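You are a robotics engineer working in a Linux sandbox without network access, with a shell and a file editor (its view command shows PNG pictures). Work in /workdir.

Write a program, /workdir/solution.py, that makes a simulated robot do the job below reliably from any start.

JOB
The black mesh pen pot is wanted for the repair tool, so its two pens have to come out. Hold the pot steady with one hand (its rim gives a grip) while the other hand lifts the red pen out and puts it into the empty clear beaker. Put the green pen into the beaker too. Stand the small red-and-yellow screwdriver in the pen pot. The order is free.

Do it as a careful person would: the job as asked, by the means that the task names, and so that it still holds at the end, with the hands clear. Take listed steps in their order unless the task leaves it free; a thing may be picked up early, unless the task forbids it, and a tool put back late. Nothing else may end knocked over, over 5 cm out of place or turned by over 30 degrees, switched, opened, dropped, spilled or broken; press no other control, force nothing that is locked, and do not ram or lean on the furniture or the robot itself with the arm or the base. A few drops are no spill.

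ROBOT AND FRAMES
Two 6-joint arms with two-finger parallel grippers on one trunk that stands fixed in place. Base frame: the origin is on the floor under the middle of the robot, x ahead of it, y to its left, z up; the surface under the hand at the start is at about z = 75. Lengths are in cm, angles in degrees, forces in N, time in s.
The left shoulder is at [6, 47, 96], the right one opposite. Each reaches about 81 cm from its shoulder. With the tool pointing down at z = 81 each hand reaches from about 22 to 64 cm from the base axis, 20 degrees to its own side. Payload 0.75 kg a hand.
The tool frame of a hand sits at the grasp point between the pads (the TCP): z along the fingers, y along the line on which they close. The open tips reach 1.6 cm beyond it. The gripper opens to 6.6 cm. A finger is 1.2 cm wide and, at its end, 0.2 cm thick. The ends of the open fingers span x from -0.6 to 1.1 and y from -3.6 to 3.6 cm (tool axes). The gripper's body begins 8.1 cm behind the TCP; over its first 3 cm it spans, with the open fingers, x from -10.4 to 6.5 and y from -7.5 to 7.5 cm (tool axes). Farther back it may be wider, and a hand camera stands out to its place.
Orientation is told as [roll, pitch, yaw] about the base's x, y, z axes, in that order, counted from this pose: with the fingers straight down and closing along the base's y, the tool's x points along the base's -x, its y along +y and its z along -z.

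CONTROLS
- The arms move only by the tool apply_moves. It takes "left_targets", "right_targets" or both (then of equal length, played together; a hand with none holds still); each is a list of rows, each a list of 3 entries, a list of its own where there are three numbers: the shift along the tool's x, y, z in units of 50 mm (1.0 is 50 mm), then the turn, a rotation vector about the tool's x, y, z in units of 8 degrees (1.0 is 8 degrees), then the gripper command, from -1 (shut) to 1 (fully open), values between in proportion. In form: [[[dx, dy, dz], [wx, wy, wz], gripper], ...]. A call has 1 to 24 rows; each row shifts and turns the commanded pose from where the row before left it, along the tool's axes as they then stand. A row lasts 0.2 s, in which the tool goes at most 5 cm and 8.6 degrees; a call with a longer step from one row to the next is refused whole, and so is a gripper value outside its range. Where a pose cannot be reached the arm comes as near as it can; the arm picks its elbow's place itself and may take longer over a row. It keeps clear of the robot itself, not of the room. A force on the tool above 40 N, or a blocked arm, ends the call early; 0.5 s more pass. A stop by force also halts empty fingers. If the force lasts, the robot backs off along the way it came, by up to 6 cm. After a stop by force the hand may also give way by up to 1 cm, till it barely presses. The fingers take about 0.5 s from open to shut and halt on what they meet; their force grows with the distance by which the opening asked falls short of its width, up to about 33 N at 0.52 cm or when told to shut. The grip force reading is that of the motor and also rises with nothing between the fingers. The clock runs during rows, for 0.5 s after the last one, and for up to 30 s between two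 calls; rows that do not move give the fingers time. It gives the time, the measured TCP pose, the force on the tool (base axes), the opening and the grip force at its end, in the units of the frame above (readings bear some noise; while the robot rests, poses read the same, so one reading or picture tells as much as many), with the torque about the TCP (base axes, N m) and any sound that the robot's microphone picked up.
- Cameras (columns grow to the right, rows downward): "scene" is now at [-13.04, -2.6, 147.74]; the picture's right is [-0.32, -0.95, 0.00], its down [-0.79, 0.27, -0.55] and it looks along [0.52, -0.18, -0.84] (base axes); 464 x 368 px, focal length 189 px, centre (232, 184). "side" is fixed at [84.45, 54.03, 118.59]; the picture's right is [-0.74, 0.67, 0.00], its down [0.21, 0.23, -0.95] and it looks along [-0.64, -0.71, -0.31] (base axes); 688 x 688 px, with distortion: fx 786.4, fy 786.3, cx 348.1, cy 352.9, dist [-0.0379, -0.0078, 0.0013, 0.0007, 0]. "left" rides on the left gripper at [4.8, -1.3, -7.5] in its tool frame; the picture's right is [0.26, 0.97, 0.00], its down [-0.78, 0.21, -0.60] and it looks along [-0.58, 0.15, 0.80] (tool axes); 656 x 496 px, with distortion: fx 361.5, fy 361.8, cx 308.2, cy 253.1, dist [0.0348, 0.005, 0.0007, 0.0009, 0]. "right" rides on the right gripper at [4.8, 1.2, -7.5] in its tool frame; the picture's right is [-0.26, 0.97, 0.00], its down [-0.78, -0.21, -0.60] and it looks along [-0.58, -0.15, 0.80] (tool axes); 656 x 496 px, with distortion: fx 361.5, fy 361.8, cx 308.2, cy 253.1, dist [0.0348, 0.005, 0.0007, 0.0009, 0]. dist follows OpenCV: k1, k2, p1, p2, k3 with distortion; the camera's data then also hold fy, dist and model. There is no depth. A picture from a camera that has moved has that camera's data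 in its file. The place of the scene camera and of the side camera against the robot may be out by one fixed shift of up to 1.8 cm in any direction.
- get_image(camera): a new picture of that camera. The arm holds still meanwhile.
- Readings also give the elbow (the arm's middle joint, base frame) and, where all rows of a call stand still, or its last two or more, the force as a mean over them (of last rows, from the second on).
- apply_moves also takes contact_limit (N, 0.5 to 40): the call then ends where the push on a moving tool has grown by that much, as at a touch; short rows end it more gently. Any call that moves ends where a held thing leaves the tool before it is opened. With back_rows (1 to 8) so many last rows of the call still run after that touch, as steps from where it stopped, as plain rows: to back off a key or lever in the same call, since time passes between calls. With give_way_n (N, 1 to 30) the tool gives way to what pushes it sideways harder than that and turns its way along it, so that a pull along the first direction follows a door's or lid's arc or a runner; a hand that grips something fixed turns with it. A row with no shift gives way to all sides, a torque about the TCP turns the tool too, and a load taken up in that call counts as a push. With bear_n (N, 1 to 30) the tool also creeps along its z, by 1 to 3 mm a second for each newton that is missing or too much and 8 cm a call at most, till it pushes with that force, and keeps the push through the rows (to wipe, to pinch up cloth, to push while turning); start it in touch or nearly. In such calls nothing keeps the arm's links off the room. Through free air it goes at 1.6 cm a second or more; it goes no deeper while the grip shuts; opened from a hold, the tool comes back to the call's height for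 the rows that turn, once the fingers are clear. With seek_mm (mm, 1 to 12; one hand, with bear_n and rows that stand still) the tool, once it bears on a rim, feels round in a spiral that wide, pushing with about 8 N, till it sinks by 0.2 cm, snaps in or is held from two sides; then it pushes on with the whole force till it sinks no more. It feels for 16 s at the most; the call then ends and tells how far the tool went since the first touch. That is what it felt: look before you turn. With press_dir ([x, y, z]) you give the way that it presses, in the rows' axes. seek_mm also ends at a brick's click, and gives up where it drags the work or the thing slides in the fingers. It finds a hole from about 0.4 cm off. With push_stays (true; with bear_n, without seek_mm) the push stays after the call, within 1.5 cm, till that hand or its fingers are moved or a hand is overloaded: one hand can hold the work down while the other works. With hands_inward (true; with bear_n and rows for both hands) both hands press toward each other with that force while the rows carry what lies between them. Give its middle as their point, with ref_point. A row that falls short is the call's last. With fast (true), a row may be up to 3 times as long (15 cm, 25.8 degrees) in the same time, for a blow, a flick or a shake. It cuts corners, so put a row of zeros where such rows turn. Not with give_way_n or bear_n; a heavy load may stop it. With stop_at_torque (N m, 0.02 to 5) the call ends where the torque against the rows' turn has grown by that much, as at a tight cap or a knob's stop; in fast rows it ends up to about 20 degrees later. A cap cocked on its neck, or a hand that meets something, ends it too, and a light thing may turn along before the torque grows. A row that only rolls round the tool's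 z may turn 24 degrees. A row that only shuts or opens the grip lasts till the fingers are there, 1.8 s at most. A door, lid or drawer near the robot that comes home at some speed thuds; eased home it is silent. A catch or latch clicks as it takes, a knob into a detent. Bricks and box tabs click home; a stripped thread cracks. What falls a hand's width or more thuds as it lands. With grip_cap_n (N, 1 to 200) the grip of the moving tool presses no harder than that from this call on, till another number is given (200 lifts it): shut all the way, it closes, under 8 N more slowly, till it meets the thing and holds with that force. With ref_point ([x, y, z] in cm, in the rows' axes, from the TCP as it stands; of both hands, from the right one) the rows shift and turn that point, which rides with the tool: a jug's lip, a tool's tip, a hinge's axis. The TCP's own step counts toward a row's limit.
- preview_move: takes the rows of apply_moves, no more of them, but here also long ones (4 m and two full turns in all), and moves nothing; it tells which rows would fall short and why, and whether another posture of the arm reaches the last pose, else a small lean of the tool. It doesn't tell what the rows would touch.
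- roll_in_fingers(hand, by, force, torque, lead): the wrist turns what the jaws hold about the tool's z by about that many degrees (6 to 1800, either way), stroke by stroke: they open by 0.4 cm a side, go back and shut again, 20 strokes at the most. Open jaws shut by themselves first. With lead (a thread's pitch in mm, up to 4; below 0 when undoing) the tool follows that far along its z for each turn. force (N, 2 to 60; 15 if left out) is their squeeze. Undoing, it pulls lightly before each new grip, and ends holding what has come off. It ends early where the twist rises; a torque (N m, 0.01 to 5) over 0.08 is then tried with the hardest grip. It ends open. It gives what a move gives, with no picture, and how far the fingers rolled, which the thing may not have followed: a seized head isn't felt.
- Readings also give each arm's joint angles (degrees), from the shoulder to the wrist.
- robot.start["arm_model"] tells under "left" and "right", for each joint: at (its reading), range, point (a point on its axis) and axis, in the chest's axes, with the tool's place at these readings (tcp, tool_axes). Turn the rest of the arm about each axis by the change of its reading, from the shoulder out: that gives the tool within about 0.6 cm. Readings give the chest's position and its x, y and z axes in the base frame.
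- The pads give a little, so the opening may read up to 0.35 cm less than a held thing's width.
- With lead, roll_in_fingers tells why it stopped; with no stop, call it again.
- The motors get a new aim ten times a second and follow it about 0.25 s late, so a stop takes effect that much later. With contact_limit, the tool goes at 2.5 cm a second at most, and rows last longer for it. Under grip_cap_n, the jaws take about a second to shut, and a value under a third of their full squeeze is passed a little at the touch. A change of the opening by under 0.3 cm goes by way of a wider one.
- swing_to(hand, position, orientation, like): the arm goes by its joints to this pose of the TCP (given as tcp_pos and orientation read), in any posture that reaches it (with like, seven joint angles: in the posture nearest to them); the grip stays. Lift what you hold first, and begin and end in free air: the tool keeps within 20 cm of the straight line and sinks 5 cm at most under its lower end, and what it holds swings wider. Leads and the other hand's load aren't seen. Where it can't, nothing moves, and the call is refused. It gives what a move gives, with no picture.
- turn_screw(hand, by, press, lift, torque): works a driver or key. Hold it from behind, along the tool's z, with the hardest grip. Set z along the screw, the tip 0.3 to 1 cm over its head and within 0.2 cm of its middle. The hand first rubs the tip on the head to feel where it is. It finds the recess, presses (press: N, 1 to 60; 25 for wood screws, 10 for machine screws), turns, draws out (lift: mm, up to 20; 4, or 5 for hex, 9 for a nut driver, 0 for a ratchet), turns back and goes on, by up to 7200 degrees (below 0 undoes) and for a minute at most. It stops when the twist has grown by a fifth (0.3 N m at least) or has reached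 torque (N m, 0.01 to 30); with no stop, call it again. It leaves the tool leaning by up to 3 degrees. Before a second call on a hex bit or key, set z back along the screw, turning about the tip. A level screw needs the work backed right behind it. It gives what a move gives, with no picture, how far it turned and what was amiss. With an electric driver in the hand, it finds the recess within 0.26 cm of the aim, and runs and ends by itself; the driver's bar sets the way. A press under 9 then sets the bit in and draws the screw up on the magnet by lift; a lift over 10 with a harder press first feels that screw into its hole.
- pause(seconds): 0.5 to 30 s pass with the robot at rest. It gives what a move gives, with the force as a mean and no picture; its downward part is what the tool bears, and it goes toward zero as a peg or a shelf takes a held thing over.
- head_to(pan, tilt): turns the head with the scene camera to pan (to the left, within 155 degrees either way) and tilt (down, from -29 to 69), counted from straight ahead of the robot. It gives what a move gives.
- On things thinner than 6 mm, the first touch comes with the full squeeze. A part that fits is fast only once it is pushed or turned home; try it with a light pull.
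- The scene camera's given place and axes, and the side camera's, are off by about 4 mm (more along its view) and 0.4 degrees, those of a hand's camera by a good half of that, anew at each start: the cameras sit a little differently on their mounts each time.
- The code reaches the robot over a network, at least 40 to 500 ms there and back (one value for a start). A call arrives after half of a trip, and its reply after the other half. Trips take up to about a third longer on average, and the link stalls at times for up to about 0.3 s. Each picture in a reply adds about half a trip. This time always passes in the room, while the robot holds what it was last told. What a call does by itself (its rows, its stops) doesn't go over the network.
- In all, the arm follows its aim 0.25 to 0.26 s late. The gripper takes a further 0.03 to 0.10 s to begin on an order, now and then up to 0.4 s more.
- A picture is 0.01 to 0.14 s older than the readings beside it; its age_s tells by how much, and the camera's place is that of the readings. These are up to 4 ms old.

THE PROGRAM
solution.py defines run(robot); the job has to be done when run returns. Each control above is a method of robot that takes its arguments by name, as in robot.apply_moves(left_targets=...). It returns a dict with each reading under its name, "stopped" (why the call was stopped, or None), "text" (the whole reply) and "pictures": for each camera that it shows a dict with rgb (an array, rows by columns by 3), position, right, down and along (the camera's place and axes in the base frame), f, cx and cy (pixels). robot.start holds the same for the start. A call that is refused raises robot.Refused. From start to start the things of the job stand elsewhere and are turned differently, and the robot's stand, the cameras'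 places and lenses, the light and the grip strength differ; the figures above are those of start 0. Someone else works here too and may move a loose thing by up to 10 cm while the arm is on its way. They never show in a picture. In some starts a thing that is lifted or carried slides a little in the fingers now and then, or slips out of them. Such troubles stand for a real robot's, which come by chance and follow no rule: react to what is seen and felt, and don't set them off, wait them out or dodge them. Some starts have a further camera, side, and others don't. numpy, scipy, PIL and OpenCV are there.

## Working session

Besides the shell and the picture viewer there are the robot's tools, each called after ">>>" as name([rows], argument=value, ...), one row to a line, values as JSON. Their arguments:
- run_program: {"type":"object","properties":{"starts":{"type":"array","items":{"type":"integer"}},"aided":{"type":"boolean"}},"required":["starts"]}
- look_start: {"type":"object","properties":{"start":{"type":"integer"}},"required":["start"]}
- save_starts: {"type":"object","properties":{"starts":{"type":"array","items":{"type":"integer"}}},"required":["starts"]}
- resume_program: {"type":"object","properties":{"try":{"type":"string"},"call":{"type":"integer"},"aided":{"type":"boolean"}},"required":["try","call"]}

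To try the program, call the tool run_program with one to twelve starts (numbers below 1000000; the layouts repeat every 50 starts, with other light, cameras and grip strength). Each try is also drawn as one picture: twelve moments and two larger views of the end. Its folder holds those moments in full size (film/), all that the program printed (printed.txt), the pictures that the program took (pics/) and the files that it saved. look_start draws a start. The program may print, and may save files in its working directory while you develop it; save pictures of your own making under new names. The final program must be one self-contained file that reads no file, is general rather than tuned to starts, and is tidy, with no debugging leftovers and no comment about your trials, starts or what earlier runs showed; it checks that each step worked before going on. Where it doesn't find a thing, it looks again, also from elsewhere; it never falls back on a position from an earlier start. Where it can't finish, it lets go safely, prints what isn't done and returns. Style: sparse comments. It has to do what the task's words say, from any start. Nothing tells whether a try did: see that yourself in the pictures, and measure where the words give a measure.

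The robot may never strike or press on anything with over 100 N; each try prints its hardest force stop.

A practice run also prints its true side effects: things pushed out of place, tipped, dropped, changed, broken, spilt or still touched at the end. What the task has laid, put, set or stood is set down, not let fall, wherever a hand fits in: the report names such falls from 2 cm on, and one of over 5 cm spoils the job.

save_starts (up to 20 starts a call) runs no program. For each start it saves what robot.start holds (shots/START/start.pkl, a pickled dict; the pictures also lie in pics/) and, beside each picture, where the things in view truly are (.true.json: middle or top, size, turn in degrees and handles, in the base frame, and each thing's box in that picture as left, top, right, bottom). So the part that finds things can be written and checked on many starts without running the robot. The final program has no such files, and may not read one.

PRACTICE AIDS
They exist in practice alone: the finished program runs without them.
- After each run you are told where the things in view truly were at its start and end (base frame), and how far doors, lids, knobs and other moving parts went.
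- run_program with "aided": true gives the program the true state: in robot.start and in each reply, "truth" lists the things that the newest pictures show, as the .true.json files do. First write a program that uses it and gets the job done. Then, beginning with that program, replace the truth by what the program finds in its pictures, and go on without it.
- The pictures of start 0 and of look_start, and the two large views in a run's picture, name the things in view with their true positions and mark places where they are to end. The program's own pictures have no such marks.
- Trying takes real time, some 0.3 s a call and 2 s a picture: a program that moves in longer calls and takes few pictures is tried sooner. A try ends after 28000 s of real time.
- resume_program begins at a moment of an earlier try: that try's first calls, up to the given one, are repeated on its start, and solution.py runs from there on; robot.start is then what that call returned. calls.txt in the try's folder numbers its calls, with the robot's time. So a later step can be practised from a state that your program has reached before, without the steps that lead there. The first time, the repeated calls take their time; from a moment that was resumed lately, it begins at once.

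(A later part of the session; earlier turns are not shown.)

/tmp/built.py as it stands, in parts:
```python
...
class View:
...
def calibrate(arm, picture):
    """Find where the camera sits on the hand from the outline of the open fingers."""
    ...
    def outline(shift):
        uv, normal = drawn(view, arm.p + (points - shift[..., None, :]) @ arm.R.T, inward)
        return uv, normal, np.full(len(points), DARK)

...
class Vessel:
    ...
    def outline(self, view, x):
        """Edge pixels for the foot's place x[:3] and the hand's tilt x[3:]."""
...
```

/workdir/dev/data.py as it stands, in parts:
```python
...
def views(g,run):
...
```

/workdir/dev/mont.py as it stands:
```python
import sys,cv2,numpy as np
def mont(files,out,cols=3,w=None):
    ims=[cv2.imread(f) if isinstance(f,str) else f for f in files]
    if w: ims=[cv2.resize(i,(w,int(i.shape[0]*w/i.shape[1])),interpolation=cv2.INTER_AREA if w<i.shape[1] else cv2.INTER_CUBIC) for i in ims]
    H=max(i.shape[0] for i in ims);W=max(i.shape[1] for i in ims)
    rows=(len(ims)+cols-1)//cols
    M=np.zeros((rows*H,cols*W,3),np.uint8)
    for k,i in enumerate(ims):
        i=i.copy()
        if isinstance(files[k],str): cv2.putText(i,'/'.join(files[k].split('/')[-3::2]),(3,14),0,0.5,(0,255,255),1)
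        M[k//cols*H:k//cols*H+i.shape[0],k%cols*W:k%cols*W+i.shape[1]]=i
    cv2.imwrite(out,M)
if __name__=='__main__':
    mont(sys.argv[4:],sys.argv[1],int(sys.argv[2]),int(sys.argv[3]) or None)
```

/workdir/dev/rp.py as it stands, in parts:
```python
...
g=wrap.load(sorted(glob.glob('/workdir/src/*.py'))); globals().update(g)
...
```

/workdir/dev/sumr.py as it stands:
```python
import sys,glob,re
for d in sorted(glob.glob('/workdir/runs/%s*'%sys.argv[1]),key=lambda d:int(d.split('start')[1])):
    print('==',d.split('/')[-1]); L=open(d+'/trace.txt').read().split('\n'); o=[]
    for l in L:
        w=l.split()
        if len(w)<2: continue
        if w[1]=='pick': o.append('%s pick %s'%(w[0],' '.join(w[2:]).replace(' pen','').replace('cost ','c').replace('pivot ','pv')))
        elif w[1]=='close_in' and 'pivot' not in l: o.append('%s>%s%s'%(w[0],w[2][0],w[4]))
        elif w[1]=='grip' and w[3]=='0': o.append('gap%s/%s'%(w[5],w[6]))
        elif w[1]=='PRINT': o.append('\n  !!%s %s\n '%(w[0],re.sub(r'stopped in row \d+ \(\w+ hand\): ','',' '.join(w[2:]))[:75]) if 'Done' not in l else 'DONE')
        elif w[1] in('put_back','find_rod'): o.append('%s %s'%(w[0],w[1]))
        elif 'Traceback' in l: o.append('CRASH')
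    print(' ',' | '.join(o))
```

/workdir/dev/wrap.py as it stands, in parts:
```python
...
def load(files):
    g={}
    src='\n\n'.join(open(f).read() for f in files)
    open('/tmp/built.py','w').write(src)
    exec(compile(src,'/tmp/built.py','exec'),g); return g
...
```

>>> run_program(starts=[7,13,22,23,28,38], aided=true)

```text
start 7: the program ran to its end; ended at 290 s after 146 calls; force stops 0; side effects: none; picture: runs/021_start7/film.png
truly, at the start (base frame, cm): pen pot middle [28.4, -13.5, 79.9], turned -70.0 degrees; pen middle [27.9, -14.5, 81.4], turned -69.0 degrees; beaker top [23.5, 18.3, 75.4], turned 47.0 degrees; pen middle [29.6, -13.8, 81.4], turned -73.0 degrees; red screwdriver middle [53.1, -12.2, 75.7], turned -151.0 degrees; pen pot top [28.4, -13.5, 75.4], turned -70.0 degrees; thumb stick middle [42.6, -2.0, 78.2], turned to -0.0 degrees (shut 0.0, open 20.0); thumb stick middle [48.7, 1.1, 78.3], turned to -0.0 degrees (shut 0.0, open 20.0); ribbon cable middle [45.4, -4.3, 77.7], turned to 0.1 degrees (shut 0.0, open 50.0); ribbon loop middle [47.1, -5.3, 78.1], turned to -0.0 degrees (shut 0.0, open 50.0); opened gamepad middle [46.6, -1.7, 76.6], turned -90.0 degrees; worn battery pack middle [41.8, -4.4, 75.3], turned -34.0 degrees; flex tail middle [52.3, -2.4, 78.4], turned to -0.0 degrees (shut 0.0, open 50.0); lab beaker middle [23.4, 18.2, 79.7], turned 47.0 degrees; flex contact pad middle [49.6, -7.7, 78.3], turned to 1.5 degrees (shut 0.0, open 50.0); key board middle [50.6, -4.1, 77.2], turned -90.0 degrees
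truly, at the end (base frame, cm): pen pot middle [28.8, -13.6, 79.9], turned -66.0 degrees; pen middle [25.4, 19.4, 81.6], turned -71.0 degrees; beaker top [23.9, 19.8, 75.4], turned 44.0 degrees; pen middle [24.0, 19.0, 81.5], turned -56.0 degrees; red screwdriver middle [29.2, -14.0, 79.8], turned 126.0 degrees; pen pot top [28.8, -13.6, 75.4], turned -66.0 degrees; iron's power key middle [42.8, 41.6, 77.2], slid to -0.0 (shut 0.0, open 0.2); cordless soldering iron middle [42.8, 41.7, 76.2], turned -90.0 degrees; swivel cap middle [27.2, -11.4, 84.8], turned to -0.8 degrees (shut 0.0, open 360.0); soldering tray middle [46.5, 41.0, 75.7], turned -90.0 degrees; green circuit board middle [49.2, 36.0, 75.6], turned -90.0 degrees; tweezer leg middle [42.8, -21.1, 75.5], turned to -0.0 degrees (shut 0.0, open 4.0); pair of tweezers middle [43.2, -19.9, 75.5], turned -134.0 degrees; lab beaker middle [23.7, 19.7, 79.7], turned 44.0 degrees; inner frame middle [49.3, -19.3, 75.7], turned -123.0 degrees; test key middle [58.7, -47.4, 76.8], slid to -0.0 (shut 0.0, open 0.2)
truly, parts that move: thumb stick turns from 0 (shut) to 20 (open) degrees: -0 at the start, -0 to -0 on the way, -0 at the end; thumb stick turns from 0 (shut) to 20 (open) degrees: -0 at the start, -0 to -0 on the way, -0 at the end; ribbon cable turns from 0 (shut) to 50 (open) degrees: 0.1 at the start, 0.1 to 0.1 on the way, 0.1 at the end; ribbon loop turns from 0 (shut) to 50 (open) degrees: -0 at the start, -0 to -0 on the way, -0 at the end; flex tail turns from 0 (shut) to 50 (open) degrees: -0 at the start, -0 to -0 on the way, -0 at the end; flex contact pad turns from 0 (shut) to 50 (open) degrees: 1.5 at the start, 1.5 to 1.5 on the way, 1.5 at the end; tweezer leg turns from 0 (shut) to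 4 (open) degrees: -0 at the start, -0 to -0 on the way, -0 at the end; iron's power key slides from 0 (shut) to 2 (open) mm: -0 at the start, -0 to -0 on the way, -0 at the end
104 Setback: the left arm stopped: out of reach.
146 Done: both pens are in the beaker and the screwdriver stands in the pen pot.

start 13: the program ran to its end; ended at 789 s after 370 calls; force stops 0; side effects: rubber dome tipped; screw tipped; tiny spring tipped; hinge pin was pushed out of place; home button was pushed out of place; picture: runs/021_start13/film.png
truly, at the start (base frame, cm): pen pot middle [29.8, 5.8, 79.9], turned -91.0 degrees; pen middle [28.9, 5.1, 81.4], turned -90.0 degrees; beaker top [30.7, 16.2, 75.4], turned -76.0 degrees; pen middle [30.8, 5.1, 81.4], turned -94.0 degrees; red screwdriver middle [53.1, -12.2, 75.7], turned -151.0 degrees; pen pot top [29.8, 5.8, 75.4], turned -91.0 degrees; thumb stick middle [42.6, -2.0, 78.2], turned to -0.0 degrees (shut 0.0, open 20.0); ribbon cable middle [45.4, -4.3, 77.7], turned to 0.1 degrees (shut 0.0, open 50.0); ribbon loop middle [47.1, -5.3, 78.1], turned to -0.0 degrees (shut 0.0, open 50.0); lab beaker middle [30.7, 16.4, 79.7], turned -76.0 degrees; flex contact pad middle [49.6, -7.6, 78.3], turned to 1.5 degrees (shut 0.0, open 50.0); worn battery pack middle [41.8, -4.4, 75.3], turned -34.0 degrees; thumb stick middle [48.7, 1.1, 78.3], turned to -0.0 degrees (shut 0.0, open 20.0); pair of tweezers middle [43.2, -19.9, 75.5], turned -134.0 degrees; swivel cap middle [47.9, -15.1, 75.8], turned to -0.0 degrees (shut 0.0, open 360.0); opened gamepad middle [46.6, -1.6, 76.6], turned -90.0 degrees
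truly, at the end (base frame, cm): pen pot middle [29.8, 5.6, 79.9], turned -93.0 degrees; pen middle [29.8, 16.0, 81.5], turned -161.0 degrees; beaker top [30.7, 16.2, 75.4], turned -76.0 degrees; pen middle [29.4, 14.7, 82.1], turned -151.0 degrees; red screwdriver middle [52.4, -12.8, 75.7], turned -151.0 degrees; pen pot top [29.8, 5.6, 75.4], turned -93.0 degrees; iron's power key middle [42.8, 41.6, 77.2], slid to -0.0 (shut 0.0, open 0.2); cordless soldering iron middle [42.8, 41.7, 76.2], turned -90.0 degrees; soldering tray middle [46.5, 41.0, 75.7], turned -90.0 degrees; green circuit board middle [49.2, 36.0, 75.6], turned -90.0 degrees; lab beaker middle [30.7, 16.3, 79.7], turned -76.0 degrees; tweezer leg middle [42.5, -21.4, 75.5], turned to -0.0 degrees (shut 0.0, open 4.0); pair of tweezers middle [42.8, -20.1, 75.5], turned -132.0 degrees; inner frame middle [49.1, -19.7, 75.7], turned -110.0 degrees; hinge pin middle [42.3, -16.6, 75.1], turned -159.0 degrees; swivel cap middle [47.2, -15.7, 75.8], turned to 2.3 degrees (shut 0.0, open 360.0)
truly, parts that move: thumb stick turns from 0 (shut) to 20 (open) degrees: -0 at the start, -0 to -0 on the way, -0 at the end; ribbon cable turns from 0 (shut) to 50 (open) degrees: 0.1 at the start, 0.1 to 0.1 on the way, 0.1 at the end; ribbon loop turns from 0 (shut) to 50 (open) degrees: -0 at the start, -0 to -0 on the way, -0 at the end; flex contact pad turns from 0 (shut) to 50 (open) degrees: 1.5 at the start, 1.5 to 1.9 on the way, 1.9 at the end; thumb stick turns from 0 (shut) to 20 (open) degrees: -0 at the start, -0 to -0 on the way, -0 at the end; swivel cap turns from 0 (shut) to 360 (open) degrees: -0 at the start, -0.5 to 2.3 on the way, 2.3 at the end; tweezer leg turns from 0 (shut) to 4 (open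) degrees: -0 at the start, -0 to -0 on the way, -0 at the end; iron's power key slides from 0 (shut) to 2 (open) mm: -0 at the start, -0 to -0 on the way, -0 at the end
45 Setback: the fingers missed the red pen.
63 Setback: the fingers missed the red pen.
98 Setback: the green pen came along with the red pen.
114 Setback: the fingers missed the green pen.
131 Setback: something is in the way of the right hand.
151 Setback: the fingers missed the red pen.
255 Setback: something is under the right hand.
268 Setback: something is under the right hand.
280 Setback: something is under the right hand.
292 Setback: something is under the right hand.
304 Setback: something is under the right hand.
317 Setback: something is under the right hand.
330 Setback: something is under the right hand.
342 Setback: something is under the right hand.
355 Setback: something is under the right hand.
367 Setback: something is under the right hand.
370 Not done: the screwdriver is not in the pen pot.

start 22: the program ran to its end; ended at 602 s after 283 calls; force stops 0; side effects: none; picture: runs/021_start22/film.png
truly, at the start (base frame, cm): pen pot middle [35.3, -3.3, 79.9], turned -65.0 degrees; pen middle [34.9, -4.3, 81.4], turned -64.0 degrees; beaker top [35.1, 24.6, 75.4], turned -8.0 degrees; pen middle [36.5, -3.5, 81.4], turned -68.0 degrees; red screwdriver middle [58.1, -12.2, 75.7], turned -151.0 degrees; pen pot top [35.3, -3.3, 75.4], turned -65.0 degrees; lab beaker middle [34.9, 24.6, 79.7], turned -8.0 degrees; pair of tweezers middle [48.2, -19.9, 75.5], turned -134.0 degrees; thumb stick middle [47.6, -2.0, 78.2], turned to -0.0 degrees (shut 0.0, open 20.0); tweezer leg middle [47.8, -21.1, 75.5], turned to -0.0 degrees (shut 0.0, open 4.0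); ribbon cable middle [50.4, -4.3, 77.7], turned to 0.1 degrees (shut 0.0, open 50.0); worn battery pack middle [46.8, -4.4, 75.3], turned -34.0 degrees; ribbon loop middle [52.1, -5.3, 78.1], turned to -0.0 degrees (shut 0.0, open 50.0); swivel cap middle [52.9, -15.1, 75.8], turned to -0.0 degrees (shut 0.0, open 360.0); flex contact pad middle [54.6, -7.6, 78.3], turned to 1.5 degrees (shut 0.0, open 50.0); inner frame middle [54.3, -19.3, 75.7], turned -123.0 degrees
truly, at the end (base frame, cm): pen pot middle [35.3, -3.1, 79.9], turned -54.0 degrees; pen middle [35.9, 22.8, 82.1], turned -104.0 degrees; beaker top [35.1, 24.6, 75.4], turned -8.0 degrees; pen middle [34.6, 23.6, 81.5], turned -87.0 degrees; red screwdriver middle [35.3, -3.7, 79.8], turned 116.0 degrees; pen pot top [35.3, -3.1, 75.4], turned -54.0 degrees; lab beaker middle [34.9, 24.6, 79.7], turned -8.0 degrees; iron's power key middle [47.8, 41.6, 77.2], slid to -0.0 (shut 0.0, open 0.2); cordless soldering iron middle [47.8, 41.7, 76.2], turned -90.0 degrees; soldering tray middle [51.5, 41.0, 75.7], turned -90.0 degrees; green circuit board middle [54.2, 36.0, 75.6], turned -90.0 degrees; tweezer leg middle [47.8, -21.1, 75.5], turned to -0.0 degrees (shut 0.0, open 4.0); pair of tweezers middle [48.2, -19.9, 75.5], turned -134.0 degrees; inner frame middle [54.3, -19.3, 75.7], turned -123.0 degrees; red circuit board middle [46.5, -57.0, 75.3], turned -90.0 degrees; swivel cap middle [33.9, -0.7, 84.8], turned to -26.8 degrees (shut 0.0, open 360.0)
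truly, parts that move: thumb stick turns from 0 (shut) to 20 (open) degrees: -0 at the start, -0 to -0 on the way, -0 at the end; tweezer leg turns from 0 (shut) to 4 (open) degrees: -0 at the start, -0 to -0 on the way, -0 at the end; ribbon cable turns from 0 (shut) to 50 (open) degrees: 0.1 at the start, 0.1 to 0.1 on the way, 0.1 at the end; ribbon loop turns from 0 (shut) to 50 (open) degrees: -0 at the start, -0 to -0 on the way, -0 at the end; swivel cap turns from 0 (shut) to 360 (open) degrees: -0 at the start, -30.5 to -0 on the way, -26.8 at the end; flex contact pad turns from 0 (shut) to 50 (open) degrees: 1.5 at the start, 1.5 to 1.7 on the way, 1.7 at the end; thumb stick turns from 0 (shut) to 20 (open) degrees: -0 at the start, -0 to -0 on the way, -0 at the end; thumb stick turns from 0 (shut) to 20 (open) degrees: -0 at the start, -0 to -0 on the way, -0 at the end
32 Setback: something is in the way of the right hand.
106 Setback: no free pose to take the red pen.
125 Setback: something is in the way of the right hand.
204 Setback: the right arm stopped: stopped in row 12 (right hand): the held thing left the tool; the commanded po
205 Setback: the screwdriver is not in the fingers.
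235 Setback: the right arm stopped: stopped in row 8 (right hand): the held thing left the tool; the commanded pos
236 Setback: the screwdriver is not in the fingers.
283 Done: both pens are in the beaker and the screwdriver stands in the pen pot.

start 23: the program ran to its end; ended at 607 s after 261 calls; force stops 0; side effects: none; picture: runs/021_start23/film.png
truly, at the start (base frame, cm): pen pot middle [27.3, -13.5, 79.9], turned -12.0 degrees; pen middle [27.8, -14.5, 81.4], turned -12.0 degrees; beaker top [31.9, 23.5, 75.4], turned 28.0 degrees; pen middle [28.2, -12.7, 81.4], turned -15.0 degrees; red screwdriver middle [58.1, -12.2, 75.7], turned -151.0 degrees; pen pot top [27.3, -13.5, 75.4], turned -12.0 degrees; pair of tweezers middle [48.2, -19.9, 75.5], turned -134.0 degrees; tweezer leg middle [47.8, -21.1, 75.5], turned to -0.0 degrees (shut 0.0, open 4.0); lab beaker middle [31.7, 23.4, 79.7], turned 28.0 degrees; thumb stick middle [47.6, -2.0, 78.2], turned to -0.0 degrees (shut 0.0, open 20.0); ribbon cable middle [50.4, -4.3, 77.7], turned to 0.1 degrees (shut 0.0, open 50.0); worn battery pack middle [46.8, -4.4, 75.3], turned -34.0 degrees; swivel cap middle [52.9, -15.1, 75.8], turned to -0.0 degrees (shut 0.0, open 360.0); inner frame middle [54.3, -19.3, 75.7], turned -123.0 degrees; thumb stick middle [53.7, 1.1, 78.3], turned to -0.0 degrees (shut 0.0, open 20.0); ribbon loop middle [52.1, -5.3, 78.1], turned to -0.0 degrees (shut 0.0, open 50.0)
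truly, at the end (base frame, cm): pen pot middle [27.1, -13.8, 79.9], turned -8.0 degrees; pen middle [32.4, 21.5, 81.9], turned -120.0 degrees; beaker top [31.9, 23.3, 75.4], turned 29.0 degrees; pen middle [31.5, 22.5, 81.5], turned -114.0 degrees; red screwdriver middle [27.4, -14.3, 79.8], turned 121.0 degrees; pen pot top [27.1, -13.8, 75.4], turned -8.0 degrees; lab beaker middle [31.8, 23.2, 79.7], turned 29.0 degrees; swivel cap middle [25.7, -11.5, 84.8], turned to 0.4 degrees (shut 0.0, open 360.0); cordless soldering iron middle [47.8, 41.7, 76.2], turned -90.0 degrees; soldering tray middle [51.5, 41.0, 75.7], turned -90.0 degrees; pair of tweezers middle [48.2, -19.9, 75.5], turned -133.0 degrees; tweezer leg middle [47.8, -21.1, 75.5], turned to -0.0 degrees (shut 0.0, open 4.0); green circuit board middle [54.2, 36.0, 75.6], turned -90.0 degrees; inner frame middle [54.3, -19.3, 75.7], turned -123.0 degrees; red circuit board middle [46.5, -57.0, 75.3], turned -90.0 degrees
truly, parts that move: tweezer leg turns from 0 (shut) to 4 (open) degrees: -0 at the start, -0 to -0 on the way, -0 at the end; thumb stick turns from 0 (shut) to 20 (open) degrees: -0 at the start, -0 to -0 on the way, -0 at the end; ribbon cable turns from 0 (shut) to 50 (open) degrees: 0.1 at the start, 0.1 to 0.1 on the way, 0.1 at the end; swivel cap turns from 0 (shut) to 360 (open) degrees: -0 at the start, -0.9 to 0.4 on the way, 0.4 at the end; thumb stick turns from 0 (shut) to 20 (open) degrees: -0 at the start, -0 to -0 on the way, -0 at the end; ribbon loop turns from 0 (shut) to 50 (open) degrees: -0 at the start, -0 to -0 on the way, -0 at the end; flex contact pad turns from 0 (shut) to 50 (open) degrees: 1.5 at the start, 1.5 to 1.6 on the way, 1.6 at the end; kitchen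 scale tare button slides from 0 (shut) to 2 (open) mm: -0 at the start, -0 to -0 on the way, -0 at the end
33 Setback: no free pose to take the red pen.
54 Setback: no free pose to take the red pen.
76 Setback: the green pen is not where it was.
80 Setback: the green pen is not where it was.
84 Setback: the green pen is not where it was.
88 Setback: the green pen is not where it was.
104 Setback: the fingers missed the green pen.
118 Setback: something is in the way of the left hand.
121 Setback: no free pose to take the red pen.
222 Setback: no free pose to look from.
222 Setback: no free pose to look from.
222 Setback: no free pose to look from.
222 Setback: no free pose to look from.
222 Setback: no free pose to look from.
222 Setback: no free pose to look from.
222 Setback: no free pose to look from.
222 Setback: no free pose to look from.
222 Setback: no free pose to look from.
222 Setback: no free pose to look from.
261 Not done: the green pen is not in the beaker.

start 28: the program ran to its end; ended at 422 s after 186 calls; force stops 0; side effects: none; picture: runs/021_start28/film.png
truly, at the start (base frame, cm): pen pot middle [36.5, -15.5, 79.9], turned -113.0 degrees; pen middle [35.4, -15.9, 81.4], turned -112.0 degrees; beaker top [26.4, 18.4, 75.4], turned 174.0 degrees; pen middle [37.1, -16.5, 81.4], turned -116.0 degrees; red screwdriver middle [58.1, -12.2, 75.7], turned -151.0 degrees; pen pot top [36.5, -15.5, 75.4], turned -113.0 degrees; lab beaker middle [26.6, 18.4, 79.7], turned 174.0 degrees; thumb stick middle [47.6, -2.0, 78.2], turned to -0.0 degrees (shut 0.0, open 20.0); thumb stick middle [53.7, 1.1, 78.3], turned to -0.0 degrees (shut 0.0, open 20.0); ribbon cable middle [50.4, -4.3, 77.7], turned to 0.1 degrees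 (shut 0.0, open 50.0); worn battery pack middle [46.8, -4.4, 75.3], turned -34.0 degrees; opened gamepad middle [51.6, -1.7, 76.6], turned -90.0 degrees; ribbon loop middle [52.1, -5.3, 78.1], turned to -0.0 degrees (shut 0.0, open 50.0); flex tail middle [57.3, -2.4, 78.4], turned to -0.0 degrees (shut 0.0, open 50.0); flex contact pad middle [54.6, -7.7, 78.3], turned to 1.5 degrees (shut 0.0, open 50.0); key board middle [55.6, -4.1, 77.2], turned -90.0 degrees
truly, at the end (base frame, cm): pen pot middle [37.0, -14.8, 79.9], turned -109.0 degrees; pen middle [24.9, 17.8, 82.1], turned -156.0 degrees; beaker top [26.4, 18.4, 75.4], turned 174.0 degrees; pen middle [27.1, 17.7, 81.6], turned -91.0 degrees; red screwdriver middle [37.4, -15.7, 80.2], turned -10.0 degrees; pen pot top [37.0, -14.8, 75.4], turned -109.0 degrees; swivel cap middle [40.0, -16.1, 85.5], turned to 3.1 degrees (shut 0.0, open 360.0); iron's power key middle [47.8, 41.6, 77.2], slid to -0.0 (shut 0.0, open 0.2); cordless soldering iron middle [47.8, 41.7, 76.2], turned -90.0 degrees; lab beaker middle [26.6, 18.4, 79.7], turned 174.0 degrees; tweezer leg middle [47.8, -21.1, 75.5], turned to -0.0 degrees (shut 0.0, open 4.0); pair of tweezers middle [48.2, -19.9, 75.5], turned -134.0 degrees; soldering tray middle [51.5, 41.0, 75.7], turned -90.0 degrees; green circuit board middle [54.2, 36.0, 75.6], turned -90.0 degrees; inner frame middle [54.3, -19.4, 75.7], turned -123.0 degrees; red circuit board middle [46.5, -57.0, 75.3], turned -90.0 degrees
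truly, parts that move: thumb stick turns from 0 (shut) to 20 (open) degrees: -0 at the start, -0 to -0 on the way, -0 at the end; thumb stick turns from 0 (shut) to 20 (open) degrees: -0 at the start, -0 to -0 on the way, -0 at the end; ribbon cable turns from 0 (shut) to 50 (open) degrees: 0.1 at the start, 0.1 to 0.1 on the way, 0.1 at the end; ribbon loop turns from 0 (shut) to 50 (open) degrees: -0 at the start, -0 to -0 on the way, -0 at the end; flex tail turns from 0 (shut) to 50 (open) degrees: -0 at the start, -0 to -0 on the way, -0 at the end; flex contact pad turns from 0 (shut) to 50 (open) degrees: 1.5 at the start, 1.5 to 1.6 on the way, 1.6 at the end; tweezer leg turns from 0 (shut) to 4 (open) degrees: -0 at the start, -0 to -0 on the way, -0 at the end; iron's power key slides from 0 (shut) to 2 (open) mm: -0 at the start, -0 to -0 on the way, -0 at the end
101 Setback: the green pen is not where it was.
186 Done: both pens are in the beaker and the screwdriver stands in the pen pot.

start 38: the program ran to its end; ended at 601 s after 334 calls; force stops 0; side effects: screw tipped; screw tipped; screw tipped; screw tipped; screw tipped; tiny spring tipped; picture: runs/021_start38/film.png
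truly, at the start (base frame, cm): pen pot middle [25.1, 5.9, 79.9], turned -92.0 degrees; pen middle [24.2, 5.2, 81.4], turned -91.0 degrees; beaker top [31.0, 29.7, 75.4], turned 17.0 degrees; pen middle [26.1, 5.2, 81.4], turned -95.0 degrees; red screwdriver middle [58.1, -7.2, 75.7], turned -151.0 degrees; pen pot top [25.1, 5.9, 75.4], turned -92.0 degrees; thumb stick middle [47.6, 3.0, 78.2], turned to -0.0 degrees (shut 0.0, open 20.0); ribbon cable middle [50.4, 0.7, 77.7], turned to 0.1 degrees (shut 0.0, open 50.0); ribbon loop middle [52.1, -0.3, 78.1], turned to -0.0 degrees (shut 0.0, open 50.0); worn battery pack middle [46.8, 0.6, 75.3], turned -34.0 degrees; flex contact pad middle [54.6, -2.7, 78.3], turned to 1.5 degrees (shut 0.0, open 50.0); lab beaker middle [30.8, 29.6, 79.7], turned 17.0 degrees; pair of tweezers middle [48.2, -14.9, 75.5], turned -134.0 degrees; tweezer leg middle [47.8, -16.1, 75.5], turned to -0.0 degrees (shut 0.0, open 4.0); opened gamepad middle [51.6, 3.3, 76.6], turned -90.0 degrees; thumb stick middle [53.7, 6.1, 78.3], turned to -0.0 degrees (shut 0.0, open 20.0)
truly, at the end (base frame, cm): pen pot middle [27.0, 6.9, 79.9], turned -77.0 degrees; pen middle [32.0, 30.0, 81.6], turned 65.0 degrees; beaker top [31.0, 29.7, 75.4], turned 17.0 degrees; pen middle [31.3, 28.9, 81.5], turned -51.0 degrees; red screwdriver middle [55.1, -9.2, 75.8], turned -161.0 degrees; pen pot top [27.0, 6.9, 75.4], turned -77.0 degrees; lab beaker middle [30.8, 29.6, 79.7], turned 17.0 degrees; iron's power key middle [47.8, 46.6, 77.2], slid to -0.0 (shut 0.0, open 0.2); cordless soldering iron middle [47.8, 46.7, 76.2], turned -90.0 degrees; green circuit board middle [54.2, 41.0, 75.6], turned -90.0 degrees; red circuit board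 middle [46.5, -52.0, 75.3], turned -90.0 degrees; soldering tray middle [51.5, 46.0, 75.7], turned -90.0 degrees; tweezer leg middle [46.5, -17.6, 75.5], turned to -0.0 degrees (shut 0.0, open 4.0); pair of tweezers middle [46.7, -16.3, 75.5], turned -126.0 degrees; inner frame middle [52.2, -16.8, 75.7], turned -116.0 degrees; test key middle [63.7, -42.4, 76.8], slid to -0.0 (shut 0.0, open 0.2)
truly, parts that move: thumb stick turns from 0 (shut) to 20 (open) degrees: -0 at the start, -0 to -0 on the way, -0 at the end; ribbon cable turns from 0 (shut) to 50 (open) degrees: 0.1 at the start, 0.1 to 0.1 on the way, 0.1 at the end; ribbon loop turns from 0 (shut) to 50 (open) degrees: -0 at the start, -0 to -0 on the way, -0 at the end; flex contact pad turns from 0 (shut) to 50 (open) degrees: 1.5 at the start, 1.5 to 2 on the way, 1.8 at the end; tweezer leg turns from 0 (shut) to 4 (open) degrees: -0 at the start, -0 to -0 on the way, -0 at the end; thumb stick turns from 0 (shut) to 20 (open) degrees: -0 at the start, -0 to -0 on the way, -0 at the end; iron's power key slides from 0 (shut) to 2 (open) mm: -0 at the start, -0 to -0 on the way, -0 at the end; test key slides from 0 (shut) to 2 (open) mm: -0 at the start, -0 to -0 on the way, -0 at the end
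32 Setback: the red pen is not where it was.
91 Setback: no free pose to take the green pen.
112 Setback: no free pose to take the green pen.
187 Setback: something is under the right hand.
201 Setback: something is under the right hand.
215 Setback: something is under the right hand.
232 Setback: something is under the right hand.
248 Setback: something is under the right hand.
267 Setback: something is under the right hand.
283 Setback: something is under the right hand.
300 Setback: something is under the right hand.
317 Setback: something is under the right hand.
331 Setback: something is under the right hand.
334 Not done: the screwdriver is not in the pen pot.
```

```bash
cd /workdir; python dev/sumr.py 021
```

```text
== 021_start7
  13 find_rod | 19>l7.0 | gap0.46/14.0 | 33 pick right green c7.1 s 12.0 pv8 | gap0.76/33.2 | 51>r1.7 | 66 pick right red c4.8 s 12.1 pv15 | gap0.74/32.7 | 85>r3.4 | 
  !!104 Setback: the left arm stopped: out of reach.
  | 104 find_rod | 112 pick right screwdriver c4.0 s 9.6 pv66 | gap1.1/33.1 | 131>r0.8 | 144 put_back | 144 put_back | DONE
== 021_start13
  9 find_rod | 14>l10.6 | gap0.68/12.2 | 29 pick right red c6.5 s 12.1 pv24 | gap1.43/28.6 | 
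  !!45 Setback: the fingers missed the red pen.
  | 48 pick right red c6.4 s 12.2 pv19 | gap1.33/29.4 | 
  !!63 Setback: the fingers missed the red pen.
  | 66 pick right red c4.9 s 12.1 pv24 | gap0.79/28.7 | 81 put_back | 
  !!98 Setback: the green pen came along with the red pen.
  | 101 pick right green c9.4 s 11.8 pv12 | gap1.6/28.9 | 
  !!114 Setback: the fingers missed the green pen.
  | 121 pick right red c9.2 s 12.0 pv3 | 
  !!131 Setback: something is in the way of the right hand.
  | 138 pick right red c8.7 s 12.2 pv24 | gap1.33/29.9 | 
  !!151 Setback: the fingers missed the red pen.
  | 154 pick right red c7.5 s 12.2 pv27 | gap0.78/28.9 | 174>r1.8 | 193 pick right red c5.0 s 12.1 pv24 | gap0.76/28.5 | 211>r3.9 | 230 find_rod | 236 find_rod | 241 pick right screwdriver c3.4 s 9.6 pv66 | 
  !!255 Setback: something is under the right hand.
  | 256 pick right screwdriver c2.9 s 9.5 pv68 | 
  !!268 Setback: something is under the right hand.
  | 269 pick right screwdriver c2.9 s 9.5 pv68 | 
  !!280 Setback: something is under the right hand.
  | 281 pick right screwdriver c3.0 s 9.6 pv67 | 
  !!292 Setback: something is under the right hand.
  | 293 pick right screwdriver c2.5 s 9.5 pv68 | 
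  !!304 Setback: something is under the right hand.
  | 305 pick right screwdriver c4.4 s 9.6 pv68 | 
  !!317 Setback: something is under the right hand.
  | 318 pick right screwdriver c3.1 s 9.6 pv68 | 
  !!330 Setback: something is under the right hand.
  | 331 pick right screwdriver c3.0 s 9.3 pv68 | 
  !!342 Setback: something is under the right hand.
  | 343 pick right screwdriver c2.8 s 9.5 pv67 | 
  !!355 Setback: something is under the right hand.
  | 356 pick right screwdriver c2.6 s 9.5 pv67 | 
  !!367 Setback: something is under the right hand.
  | 367 put_back | 367 put_back | 
  !!370 Not done: the screwdriver is not in the pen pot.
 
== 021_start22
  15 find_rod | 21>r12.6 | 
  !!32 Setback: something is in the way of the right hand.
  | 38>r12.4 | gap0.42/12.1 | 52 pick left green c12.2 s 12.1 pv-77 | gap0.78/28.8 | 71>l0.9 | 91>r15.2 | gap0.5/13.1 | 
  !!106 Setback: no free pose to take the red pen.
  | 114>r16.2 | 
  !!125 Setback: something is in the way of the right hand.
  | 130>r13.8 | gap0.53/13.8 | 143 pick left red c7.3 s 12.2 pv-69 | gap0.78/28.9 | 163>l1.7 | 180 find_rod | 185 pick right screwdriver c4.4 s 9.6 pv-67 | gap1.15/29.3 | 
  !!204 Setback: the right arm stopped: the held thing left the tool; the commanded
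  | 
  !!205 Setback: the screwdriver is not in the fingers.
  | 205 find_rod | 217 pick right screwdriver c4.6 s 9.5 pv68 | gap1.15/28.8 | 
  !!235 Setback: the right arm stopped: the held thing left the tool; the commanded
  | 
  !!236 Setback: the screwdriver is not in the fingers.
  | 236 find_rod | 248 pick right screwdriver c3.5 s 9.6 pv72 | gap1.09/29.6 | 268>r1.0 | 281 put_back | 281 put_back | DONE
== 021_start23
  13 find_rod | 19>r10.5 | gap0.59/11.1 | 
  !!33 Setback: no free pose to take the red pen.
  | 40>r14.2 | gap0.69/12.4 | 
  !!54 Setback: no free pose to take the red pen.
  | 61>r14.4 | gap0.59/13.5 | 74 pick left green c9.9 s 12.1 pv-67 | 
  !!76 Setback: the green pen is not where it was.
  | 78 pick left green c11.0 s 12.1 pv-73 | 
  !!80 Setback: the green pen is not where it was.
  | 82 pick left green c10.6 s 12.2 pv-68 | 
  !!84 Setback: the green pen is not where it was.
  | 86 pick left green c10.4 s 12.1 pv-70 | 
  !!88 Setback: the green pen is not where it was.
  | 90 pick left green c10.1 s 12.2 pv-70 | gap0.0/14.6 | 
  !!104 Setback: the fingers missed the green pen.
  | 107 pick left green c17.9 s 12.0 pv-73 | 
  !!118 Setback: something is in the way of the left hand.
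  | 
  !!121 Setback: no free pose to take the red pen.
  | 129>l17.0 | gap0.49/13.2 | 143 pick right red c6.5 s 12.1 pv23 | gap0.76/21.4 | 161>r3.6 | 181 pick right green c6.9 s 12.2 pv19 | gap0.79/21.1 | 201>r6.2 | 222 find_rod | 
  !!222 Setback: no free pose to look from.
  | 222 put_back | 222 put_back | 222 find_rod | 
  !!222 Setback: no free pose to look from.
  | 222 put_back | 222 put_back | 222 find_rod | 
  !!222 Setback: no free pose to look from.
  | 222 put_back | 222 put_back | 222 find_rod | 
  !!222 Setback: no free pose to look from.
  | 222 put_back | 222 put_back | 222 find_rod | 
  !!222 Setback: no free pose to look from.
  | 222 put_back | 222 put_back | 222 find_rod | 
  !!222 Setback: no free pose to look from.
  | 222 put_back | 222 put_back | 222 find_rod | 
  !!222 Setback: no free pose to look from.
  | 222 put_back | 222 put_back | 222 find_rod | 
  !!222 Setback: no free pose to look from.
  | 222 put_back | 222 put_back | 222 find_rod | 
  !!222 Setback: no free pose to look from.
  | 222 put_back | 222 put_back | 222 find_rod | 
  !!222 Setback: no free pose to look from.
  | 222 put_back | 222 put_back | 222 find_rod | 229 pick right screwdriver c4.1 s 9.5 pv-67 | gap1.12/21.2 | 247>r0.9 | 260 put_back | 260 put_back | 
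  !!261 Not done: the green pen is not in the beaker.
 
== 021_start28
  13 find_rod | 19>r12.1 | gap0.51/12.7 | 33 pick left red c13.8 s 12.1 pv-76 | gap0.78/30.9 | 54>l0.9 | 82>r14.0 | gap0.74/10.2 | 97 pick left green c9.3 s 12.1 pv73 | 
  !!101 Setback: the green pen is not where it was.
  | 104 pick left green c8.6 s 12.2 pv-70 | gap0.74/30.8 | 131>l0.9 | 146 find_rod | 151 pick right screwdriver c4.8 s 9.5 pv-68 | gap1.08/31.0 | 172>r1.3 | 184 put_back | 184 put_back | DONE
== 021_start38
  9 find_rod | 14>r9.8 | gap0.61/13.7 | 29 pick left red c13.6 s 12.2 pv46 | 
  !!32 Setback: the red pen is not where it was.
  | 35 pick left red c14.2 s 12.1 pv-65 | gap0.76/32.5 | 53>l0.7 | 77>r10.1 | gap0.72/9.6 | 
  !!91 Setback: no free pose to take the green pen.
  | 98>r15.1 | gap0.57/13.8 | 
  !!112 Setback: no free pose to take the green pen.
  | 118>r9.8 | gap0.8/11.3 | 132 pick left green c8.5 s 12.2 pv43 | gap0.72/33.0 | 151>l0.6 | 167 find_rod | 172 pick right screwdriver c4.4 s 9.6 pv68 | 
  !!187 Setback: something is under the right hand.
  | 188 pick right screwdriver c3.9 s 9.5 pv68 | 
  !!201 Setback: something is under the right hand.
  | 202 pick right screwdriver c4.1 s 9.5 pv68 | 
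  !!215 Setback: something is under the right hand.
  | 216 pick right screwdriver c3.7 s 9.6 pv69 | 
  !!232 Setback: something is under the right hand.
  | 233 pick right screwdriver c2.8 s 9.5 pv68 | 
  !!248 Setback: something is under the right hand.
  | 249 pick right screwdriver c2.5 s 9.6 pv68 | 
  !!267 Setback: something is under the right hand.
  | 268 pick right screwdriver c2.7 s 9.6 pv68 | 
  !!283 Setback: something is under the right hand.
  | 284 pick right screwdriver c2.5 s 9.6 pv69 | 
  !!300 Setback: something is under the right hand.
  | 301 pick right screwdriver c2.5 s 9.6 pv69 | 
  !!317 Setback: something is under the right hand.
  | 318 pick right screwdriver c2.6 s 9.5 pv68 | 
  !!331 Setback: something is under the right hand.
  | 331 put_back | 331 put_back | 
  !!334 Not done: the screwdriver is not in the pen pot.
 
```

```bash
cd /workdir; sed -n '/^241 pick/,/^256 pick/p' runs/021_start13/trace.txt | cut -c1-120; echo; sed -n '/^172 pick/,/^202 pick/p' runs/021_start38/trace.txt | cut -c1-120; echo;  sed -n '/^112 pick/,/^128 /p' runs/021_start7/trace.txt | cut -c1-120
```

```text
241 pick right screwdriver cost 3.4 s 9.6 pivot 66
241 sink_onto right cost 3.4 s 9.6 pivot 66 
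244     screwdriver q 0.89 [58.02 -9.47 74.88] [-0.89 -0.45 -0.01]
245       glide right [ 47.78 -14.6   80.92] err [-0.02 -0.1  -0.3 ] F [15.5, 12.5, -7.3] gap 4.35
246     screwdriver q 0.93 [58.04 -9.5  74.86] [-0.9  -0.45 -0.01]
247       glide right [ 47.81 -14.62  80.93] err [-0.09 -0.06  0.02] F [0.8, -0.5, -9.4] gap 4.35
248     screwdriver q 0.9 [58.04 -9.48 74.84] [-0.9  -0.45 -0.01]
249       glide right [ 49.05 -13.83  77.4 ] err [-0.07  0.15  0.1 ] F [-12.9, -9.8, 6.4] gap 2.15
250     screwdriver q 0.88 [57.95 -9.61 74.88] [-0.9  -0.45  0.  ]
251       glide right [ 48.97 -13.97  77.55] err [ 0.05 -0.   -0.1 ] F [13.4, 11.7, -9.8] gap 2.15
252       heave right -0.92 [ 48.78 -14.16  76.81] gap 2.15
253       heave right -0.47 [ 48.82 -14.13  76.77] gap 2.15
254       heave right -0.44 [ 48.81 -14.14  76.76] gap 2.15
255       heave right -0.43 [ 48.81 -14.13  76.76] gap 2.13
255 PRINT Setback: something is under the right hand.
256       glide right [ 47.72 -14.73  81.04] err [-0.15 -0.37 -1.54] F [12.4, 9.4, -9.1] gap 2.15
256 pick right screwdriver cost 2.9 s 9.5 pivot 68

172 pick right screwdriver cost 4.4 s 9.6 pivot 68
172 sink_onto right cost 4.4 s 9.6 pivot 68 
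176     screwdriver q 0.88 [63.13 -4.81 74.47] [-0.88 -0.47 -0.02]
177       glide right [ 53.1  -10.15  80.41] err [ 0.06 -0.01  0.17] F [3.7, 2.4, 5.6] gap 4.37
178     screwdriver q 0.87 [63.16 -4.75 74.17] [-0.88 -0.47  0.01]
179       glide right [ 53.2  -10.13  80.42] err [-0.24  0.1  -0.09] F [-16.4, -12.6, 2.5] gap 4.37
180     screwdriver q 0.9 [63.11 -4.75 74.23] [-0.88 -0.47  0.01]
181       glide right [54.29 -9.42 76.94] err [0.04 0.09 0.01] F [-15.9, -12.5, 5.2] gap 2.17
182     screwdriver q 0.88 [63.13 -4.75 74.3 ] [-0.88 -0.48  0.03]
183       glide right [54.34 -9.41 77.2 ] err [-0.06  0.   -0.01] F [-17.9, -14.4, 4.4] gap 2.17
184       heave right -0.98 [54.25 -9.53 76.52] gap 2.2
185       heave right -0.51 [54.27 -9.5  76.51] gap 2.17
186       heave right -0.5 [54.29 -9.48 76.5 ] gap 2.17
187       heave right -0.49 [54.37 -9.43 76.49] gap 2.17
187 PRINT Setback: something is under the right hand.
188       glide right [ 53.2  -10.14  80.71] err [-0.46 -0.6  -1.8 ] F [16.9, 13.1, -7.8] gap 2.17
188 pick right screwdriver cost 3.9 s 9.5 pivot 68
188 sink_onto right cost 3.9 s 9.5 pivot 68 
190     screwdriver q 0.86 [62.68 -4.99 74.29] [-0.87 -0.49  0.  ]
191       glide right [ 52.87 -10.43  80.44] err [0.05 0.2  0.11] F [17.3, 15.0, -6.4] gap 4.37
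192     screwdriver q 0.87 [62.73 -4.97 74.17] [-0.87 -0.49  0.01]
193       glide right [ 52.94 -10.41  80.43] err [-0.14 -0.07  0.26] F [-15.8, -12.2, 1.8] gap 4.37
194     screwdriver q 0.87 [62.72 -4.96 74.23] [-0.87 -0.48  0.01]
195       glide right [54.05 -9.68 76.93] err [-0.01  0.04  0.  ] F [-16.1, -11.3, 5.1] gap 2.17
196     screwdriver q 0.89 [62.76 -4.99 74.29] [-0.87 -0.48  0.03]
197       glide right [54.11 -9.69 77.19] err [ 0.04 -0.07 -0.04] F [-17.2, -12.7, 4.2] gap 2.17
198       heave right -0.96 [54.12 -9.86 76.53] gap 2.17
199       heave right -0.52 [54.19 -9.84 76.51] gap 2.17
200       heave right -0.51 [54.24 -9.81 76.49] gap 2.17
201       heave right -0.49 [54.28 -9.75 76.5 ] gap 2.17
201 PRINT Setback: something is under the right hand.
202       glide right [ 52.97 -10.4   80.7 ] err [-0.47 -0.66 -2.1 ] F [17.6, 12.6, -9.5] gap 2.17
202 pick right screwdriver cost 4.1 s 9.5 pivot 68

112 pick right screwdriver cost 4.0 s 9.6 pivot 66
112 sink_onto right cost 4.0 s 9.6 pivot 66 
115     screwdriver q 0.94 [ 57.94 -10.5   75.35] [-0.87 -0.49 -0.  ]
116       glide right [ 47.92 -16.14  81.46] err [-0.2   0.16 -0.21] F [13.1, 11.4, -6.5] gap 4.36
117     screwdriver q 0.96 [ 57.94 -10.49  75.23] [-0.87 -0.49  0.02]
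118       glide right [ 47.95 -16.1   81.57] err [-0.11 -0.03 -0.  ] F [-12.7, -8.5, 1.8] gap 4.36
119     screwdriver q 0.98 [ 57.89 -10.44  75.38] [-0.87 -0.49  0.  ]
120       glide right [ 49.17 -15.23  78.07] err [ 0.05 -0.06  0.12] F [-10.7, -8.5, 5.9] gap 2.16
121     screwdriver q 0.96 [ 57.94 -10.63  75.41] [-0.87 -0.49  0.02]
122       glide right [ 49.24 -15.41  78.28] err [-0.05  0.15 -0.04] F [-13.4, -8.4, 3.8] gap 2.16
123       heave right -0.96 [ 49.05 -15.48  77.32] gap 2.16
124       heave right -0.31 [ 48.95 -15.65  76.99] gap 2.16
125       heave right -0.1 [ 48.97 -15.64  76.93] gap 2.16
126       grip right 0 gap 1.1 33.1
127       heave right 2.2 [ 49.62 -15.15  79.13] gap 1.1
128       glide right [ 48.97 -15.64  83.93] err [-0.03 -0.07 -0.22] F [12.7, 9.8, -7.7] gap 1.1
```

```bash
cd /workdir/dev; cat data.py | head -40; cat > tcal.py <<'E'
from rp import *
np.set_printoptions(precision=2,suppress=True,linewidth=200)
fo=g['fit_outline']; last={}
def spy(outline,*a,**k):
    o=fo(outline,*a,**k); last.update(o=o,uv=outline(o[0])[0]); return o
g['fit_outline']=spy
ims=[]
for run in sorted(glob.glob('/workdir/runs/02[01]_start*')):
    st,log=pickle.load(open(run+'/log.pkl','rb')); rb=types.SimpleNamespace(start=st); V=pickle.load(open(run+'/views.pkl','rb'))
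    for h in('left','right'):
        a=Arm(rb,h); ok=calibrate(a,st['pictures'][h]); r=V[0]['arms'][h]
        print(run[-11:],h,ok,a.eye-a.lens,'run',r['eye']-r['lens'],round(last['o'][2]/104,2),np.sqrt(np.diag(last['o'][1])))
        if h=='right' and run[-2:] in('13','38','23','t7'):
            im=(255*(st['pictures'][h]['rgb'][...,::-1]/255.)**.6).astype(np.uint8).copy()
            for u in last['uv']: cv2.circle(im,np.round(u*16).astype(int).tolist(),12,(0,255,0),-1,cv2.LINE_AA,4)
            ims.append(im[100:400])
cv2.imwrite('m1.png',cv2.resize(np.vstack([np.hstack(ims[:2]),np.hstack(ims[2:4])]),None,fx=1.4,fy=1.4))
E
python tcal.py
```

```text
import sys,pickle,glob,types; sys.path.insert(0,'/workdir/dev')
import numpy as np, cv2, wrap
from mont import mont
np.set_printoptions(precision=2,suppress=True,linewidth=200)
def views(g,run):
    st,log=pickle.load(open(run+'/log.pkl','rb')); rb=types.SimpleNamespace(start=st)
    A={h:g['Arm'](rb,h) for h in('left','right')}
    for h in A:
        if not g['calibrate'](A[h],st['pictures'][h]): print('calib fail',run,h)
    i=0
    for n,k,o in log:
        if n!='note': i+=1
        if n in('apply_moves','pause'):
            for h in A: A[h].read(o)
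        if n=='get_image' and k['camera'] in A:
            h=k['camera']; v=g['View'](o['pictures'][h],A[h],A['left' if h=='right' else 'right']); v.call=i; v.truth=o.get('truth'); v.hand=h; v.arm=A[h]; v.start=st
            yield v
def show(v,gamma=.65): return (255*(v.picture['rgb'][...,::-1]/255.)**gamma).astype(np.uint8).copy()
def dots(im,uv,col=(0,255,0)):
    for u in uv.reshape(-1,2): cv2.circle(im,np.round(u*16).astype(int).tolist(),12,col,-1,cv2.LINE_AA,4)
def true(T,n): 
    return [t for t in T if t['name']==n and 'centre' in t]
def ax(t):
    y,e=np.radians([t['yaw'],t['tilt']]); return np.array([np.cos(y)*np.cos(e),np.sin(y)*np.cos(e),np.sin(e)])
/020_start4 left True [-0.14 -0.01  0.14] run [-0.14 -0.01  0.14] 0.9 [0.01 0.01 0.03]
/020_start4 right True [ 0.24  0.15 -0.34] run [ 0.24  0.15 -0.34] 0.88 [0.01 0.01 0.03]
021_start13 left True [ 0.12  0.16 -0.22] run [ 0.12  0.16 -0.21] 0.88 [0.01 0.01 0.03]
021_start13 right True [-0.18 -0.1   0.26] run [-0.18 -0.1   0.26] 0.68 [0.01 0.01 0.03]
021_start22 left True [-0.03  0.11 -0.18] run [-0.04  0.11 -0.18] 0.82 [0.01 0.01 0.03]
021_start22 right True [-0.37 -0.15 -0.  ] run [-0.37 -0.15  0.  ] 0.87 [0.01 0.01 0.03]
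021_start23 left True [-0.16 -0.11 -0.29] run [-0.16 -0.11 -0.29] 0.96 [0.01 0.01 0.03]
021_start23 right True [-0.09  0.26  0.09] run [-0.09  0.26  0.09] 0.93 [0.01 0.01 0.02]
021_start28 left True [-0.02 -0.1  -0.22] run [-0.02 -0.1  -0.22] 0.86 [0.01 0.01 0.03]
021_start28 right True [ 0.2  -0.01 -0.01] run [ 0.2  -0.01 -0.01] 0.97 [0.01 0.01 0.02]
021_start38 left True [-0.3   0.11  0.16] run [-0.3   0.11  0.16] 0.8 [0.01 0.01 0.03]
021_start38 right True [-0.03 -0.02  0.8 ] run [-0.04 -0.02  0.75] 0.65 [0.01 0.01 0.03]
/021_start7 left True [-0.41  0.33  0.47] run [-0.41  0.33  0.46] 0.89 [0.01 0.01 0.02]
/021_start7 right True [-0.09  0.22  0.2 ] run [-0.09  0.22  0.2 ] 0.91 [0.01 0.01 0.02]
```

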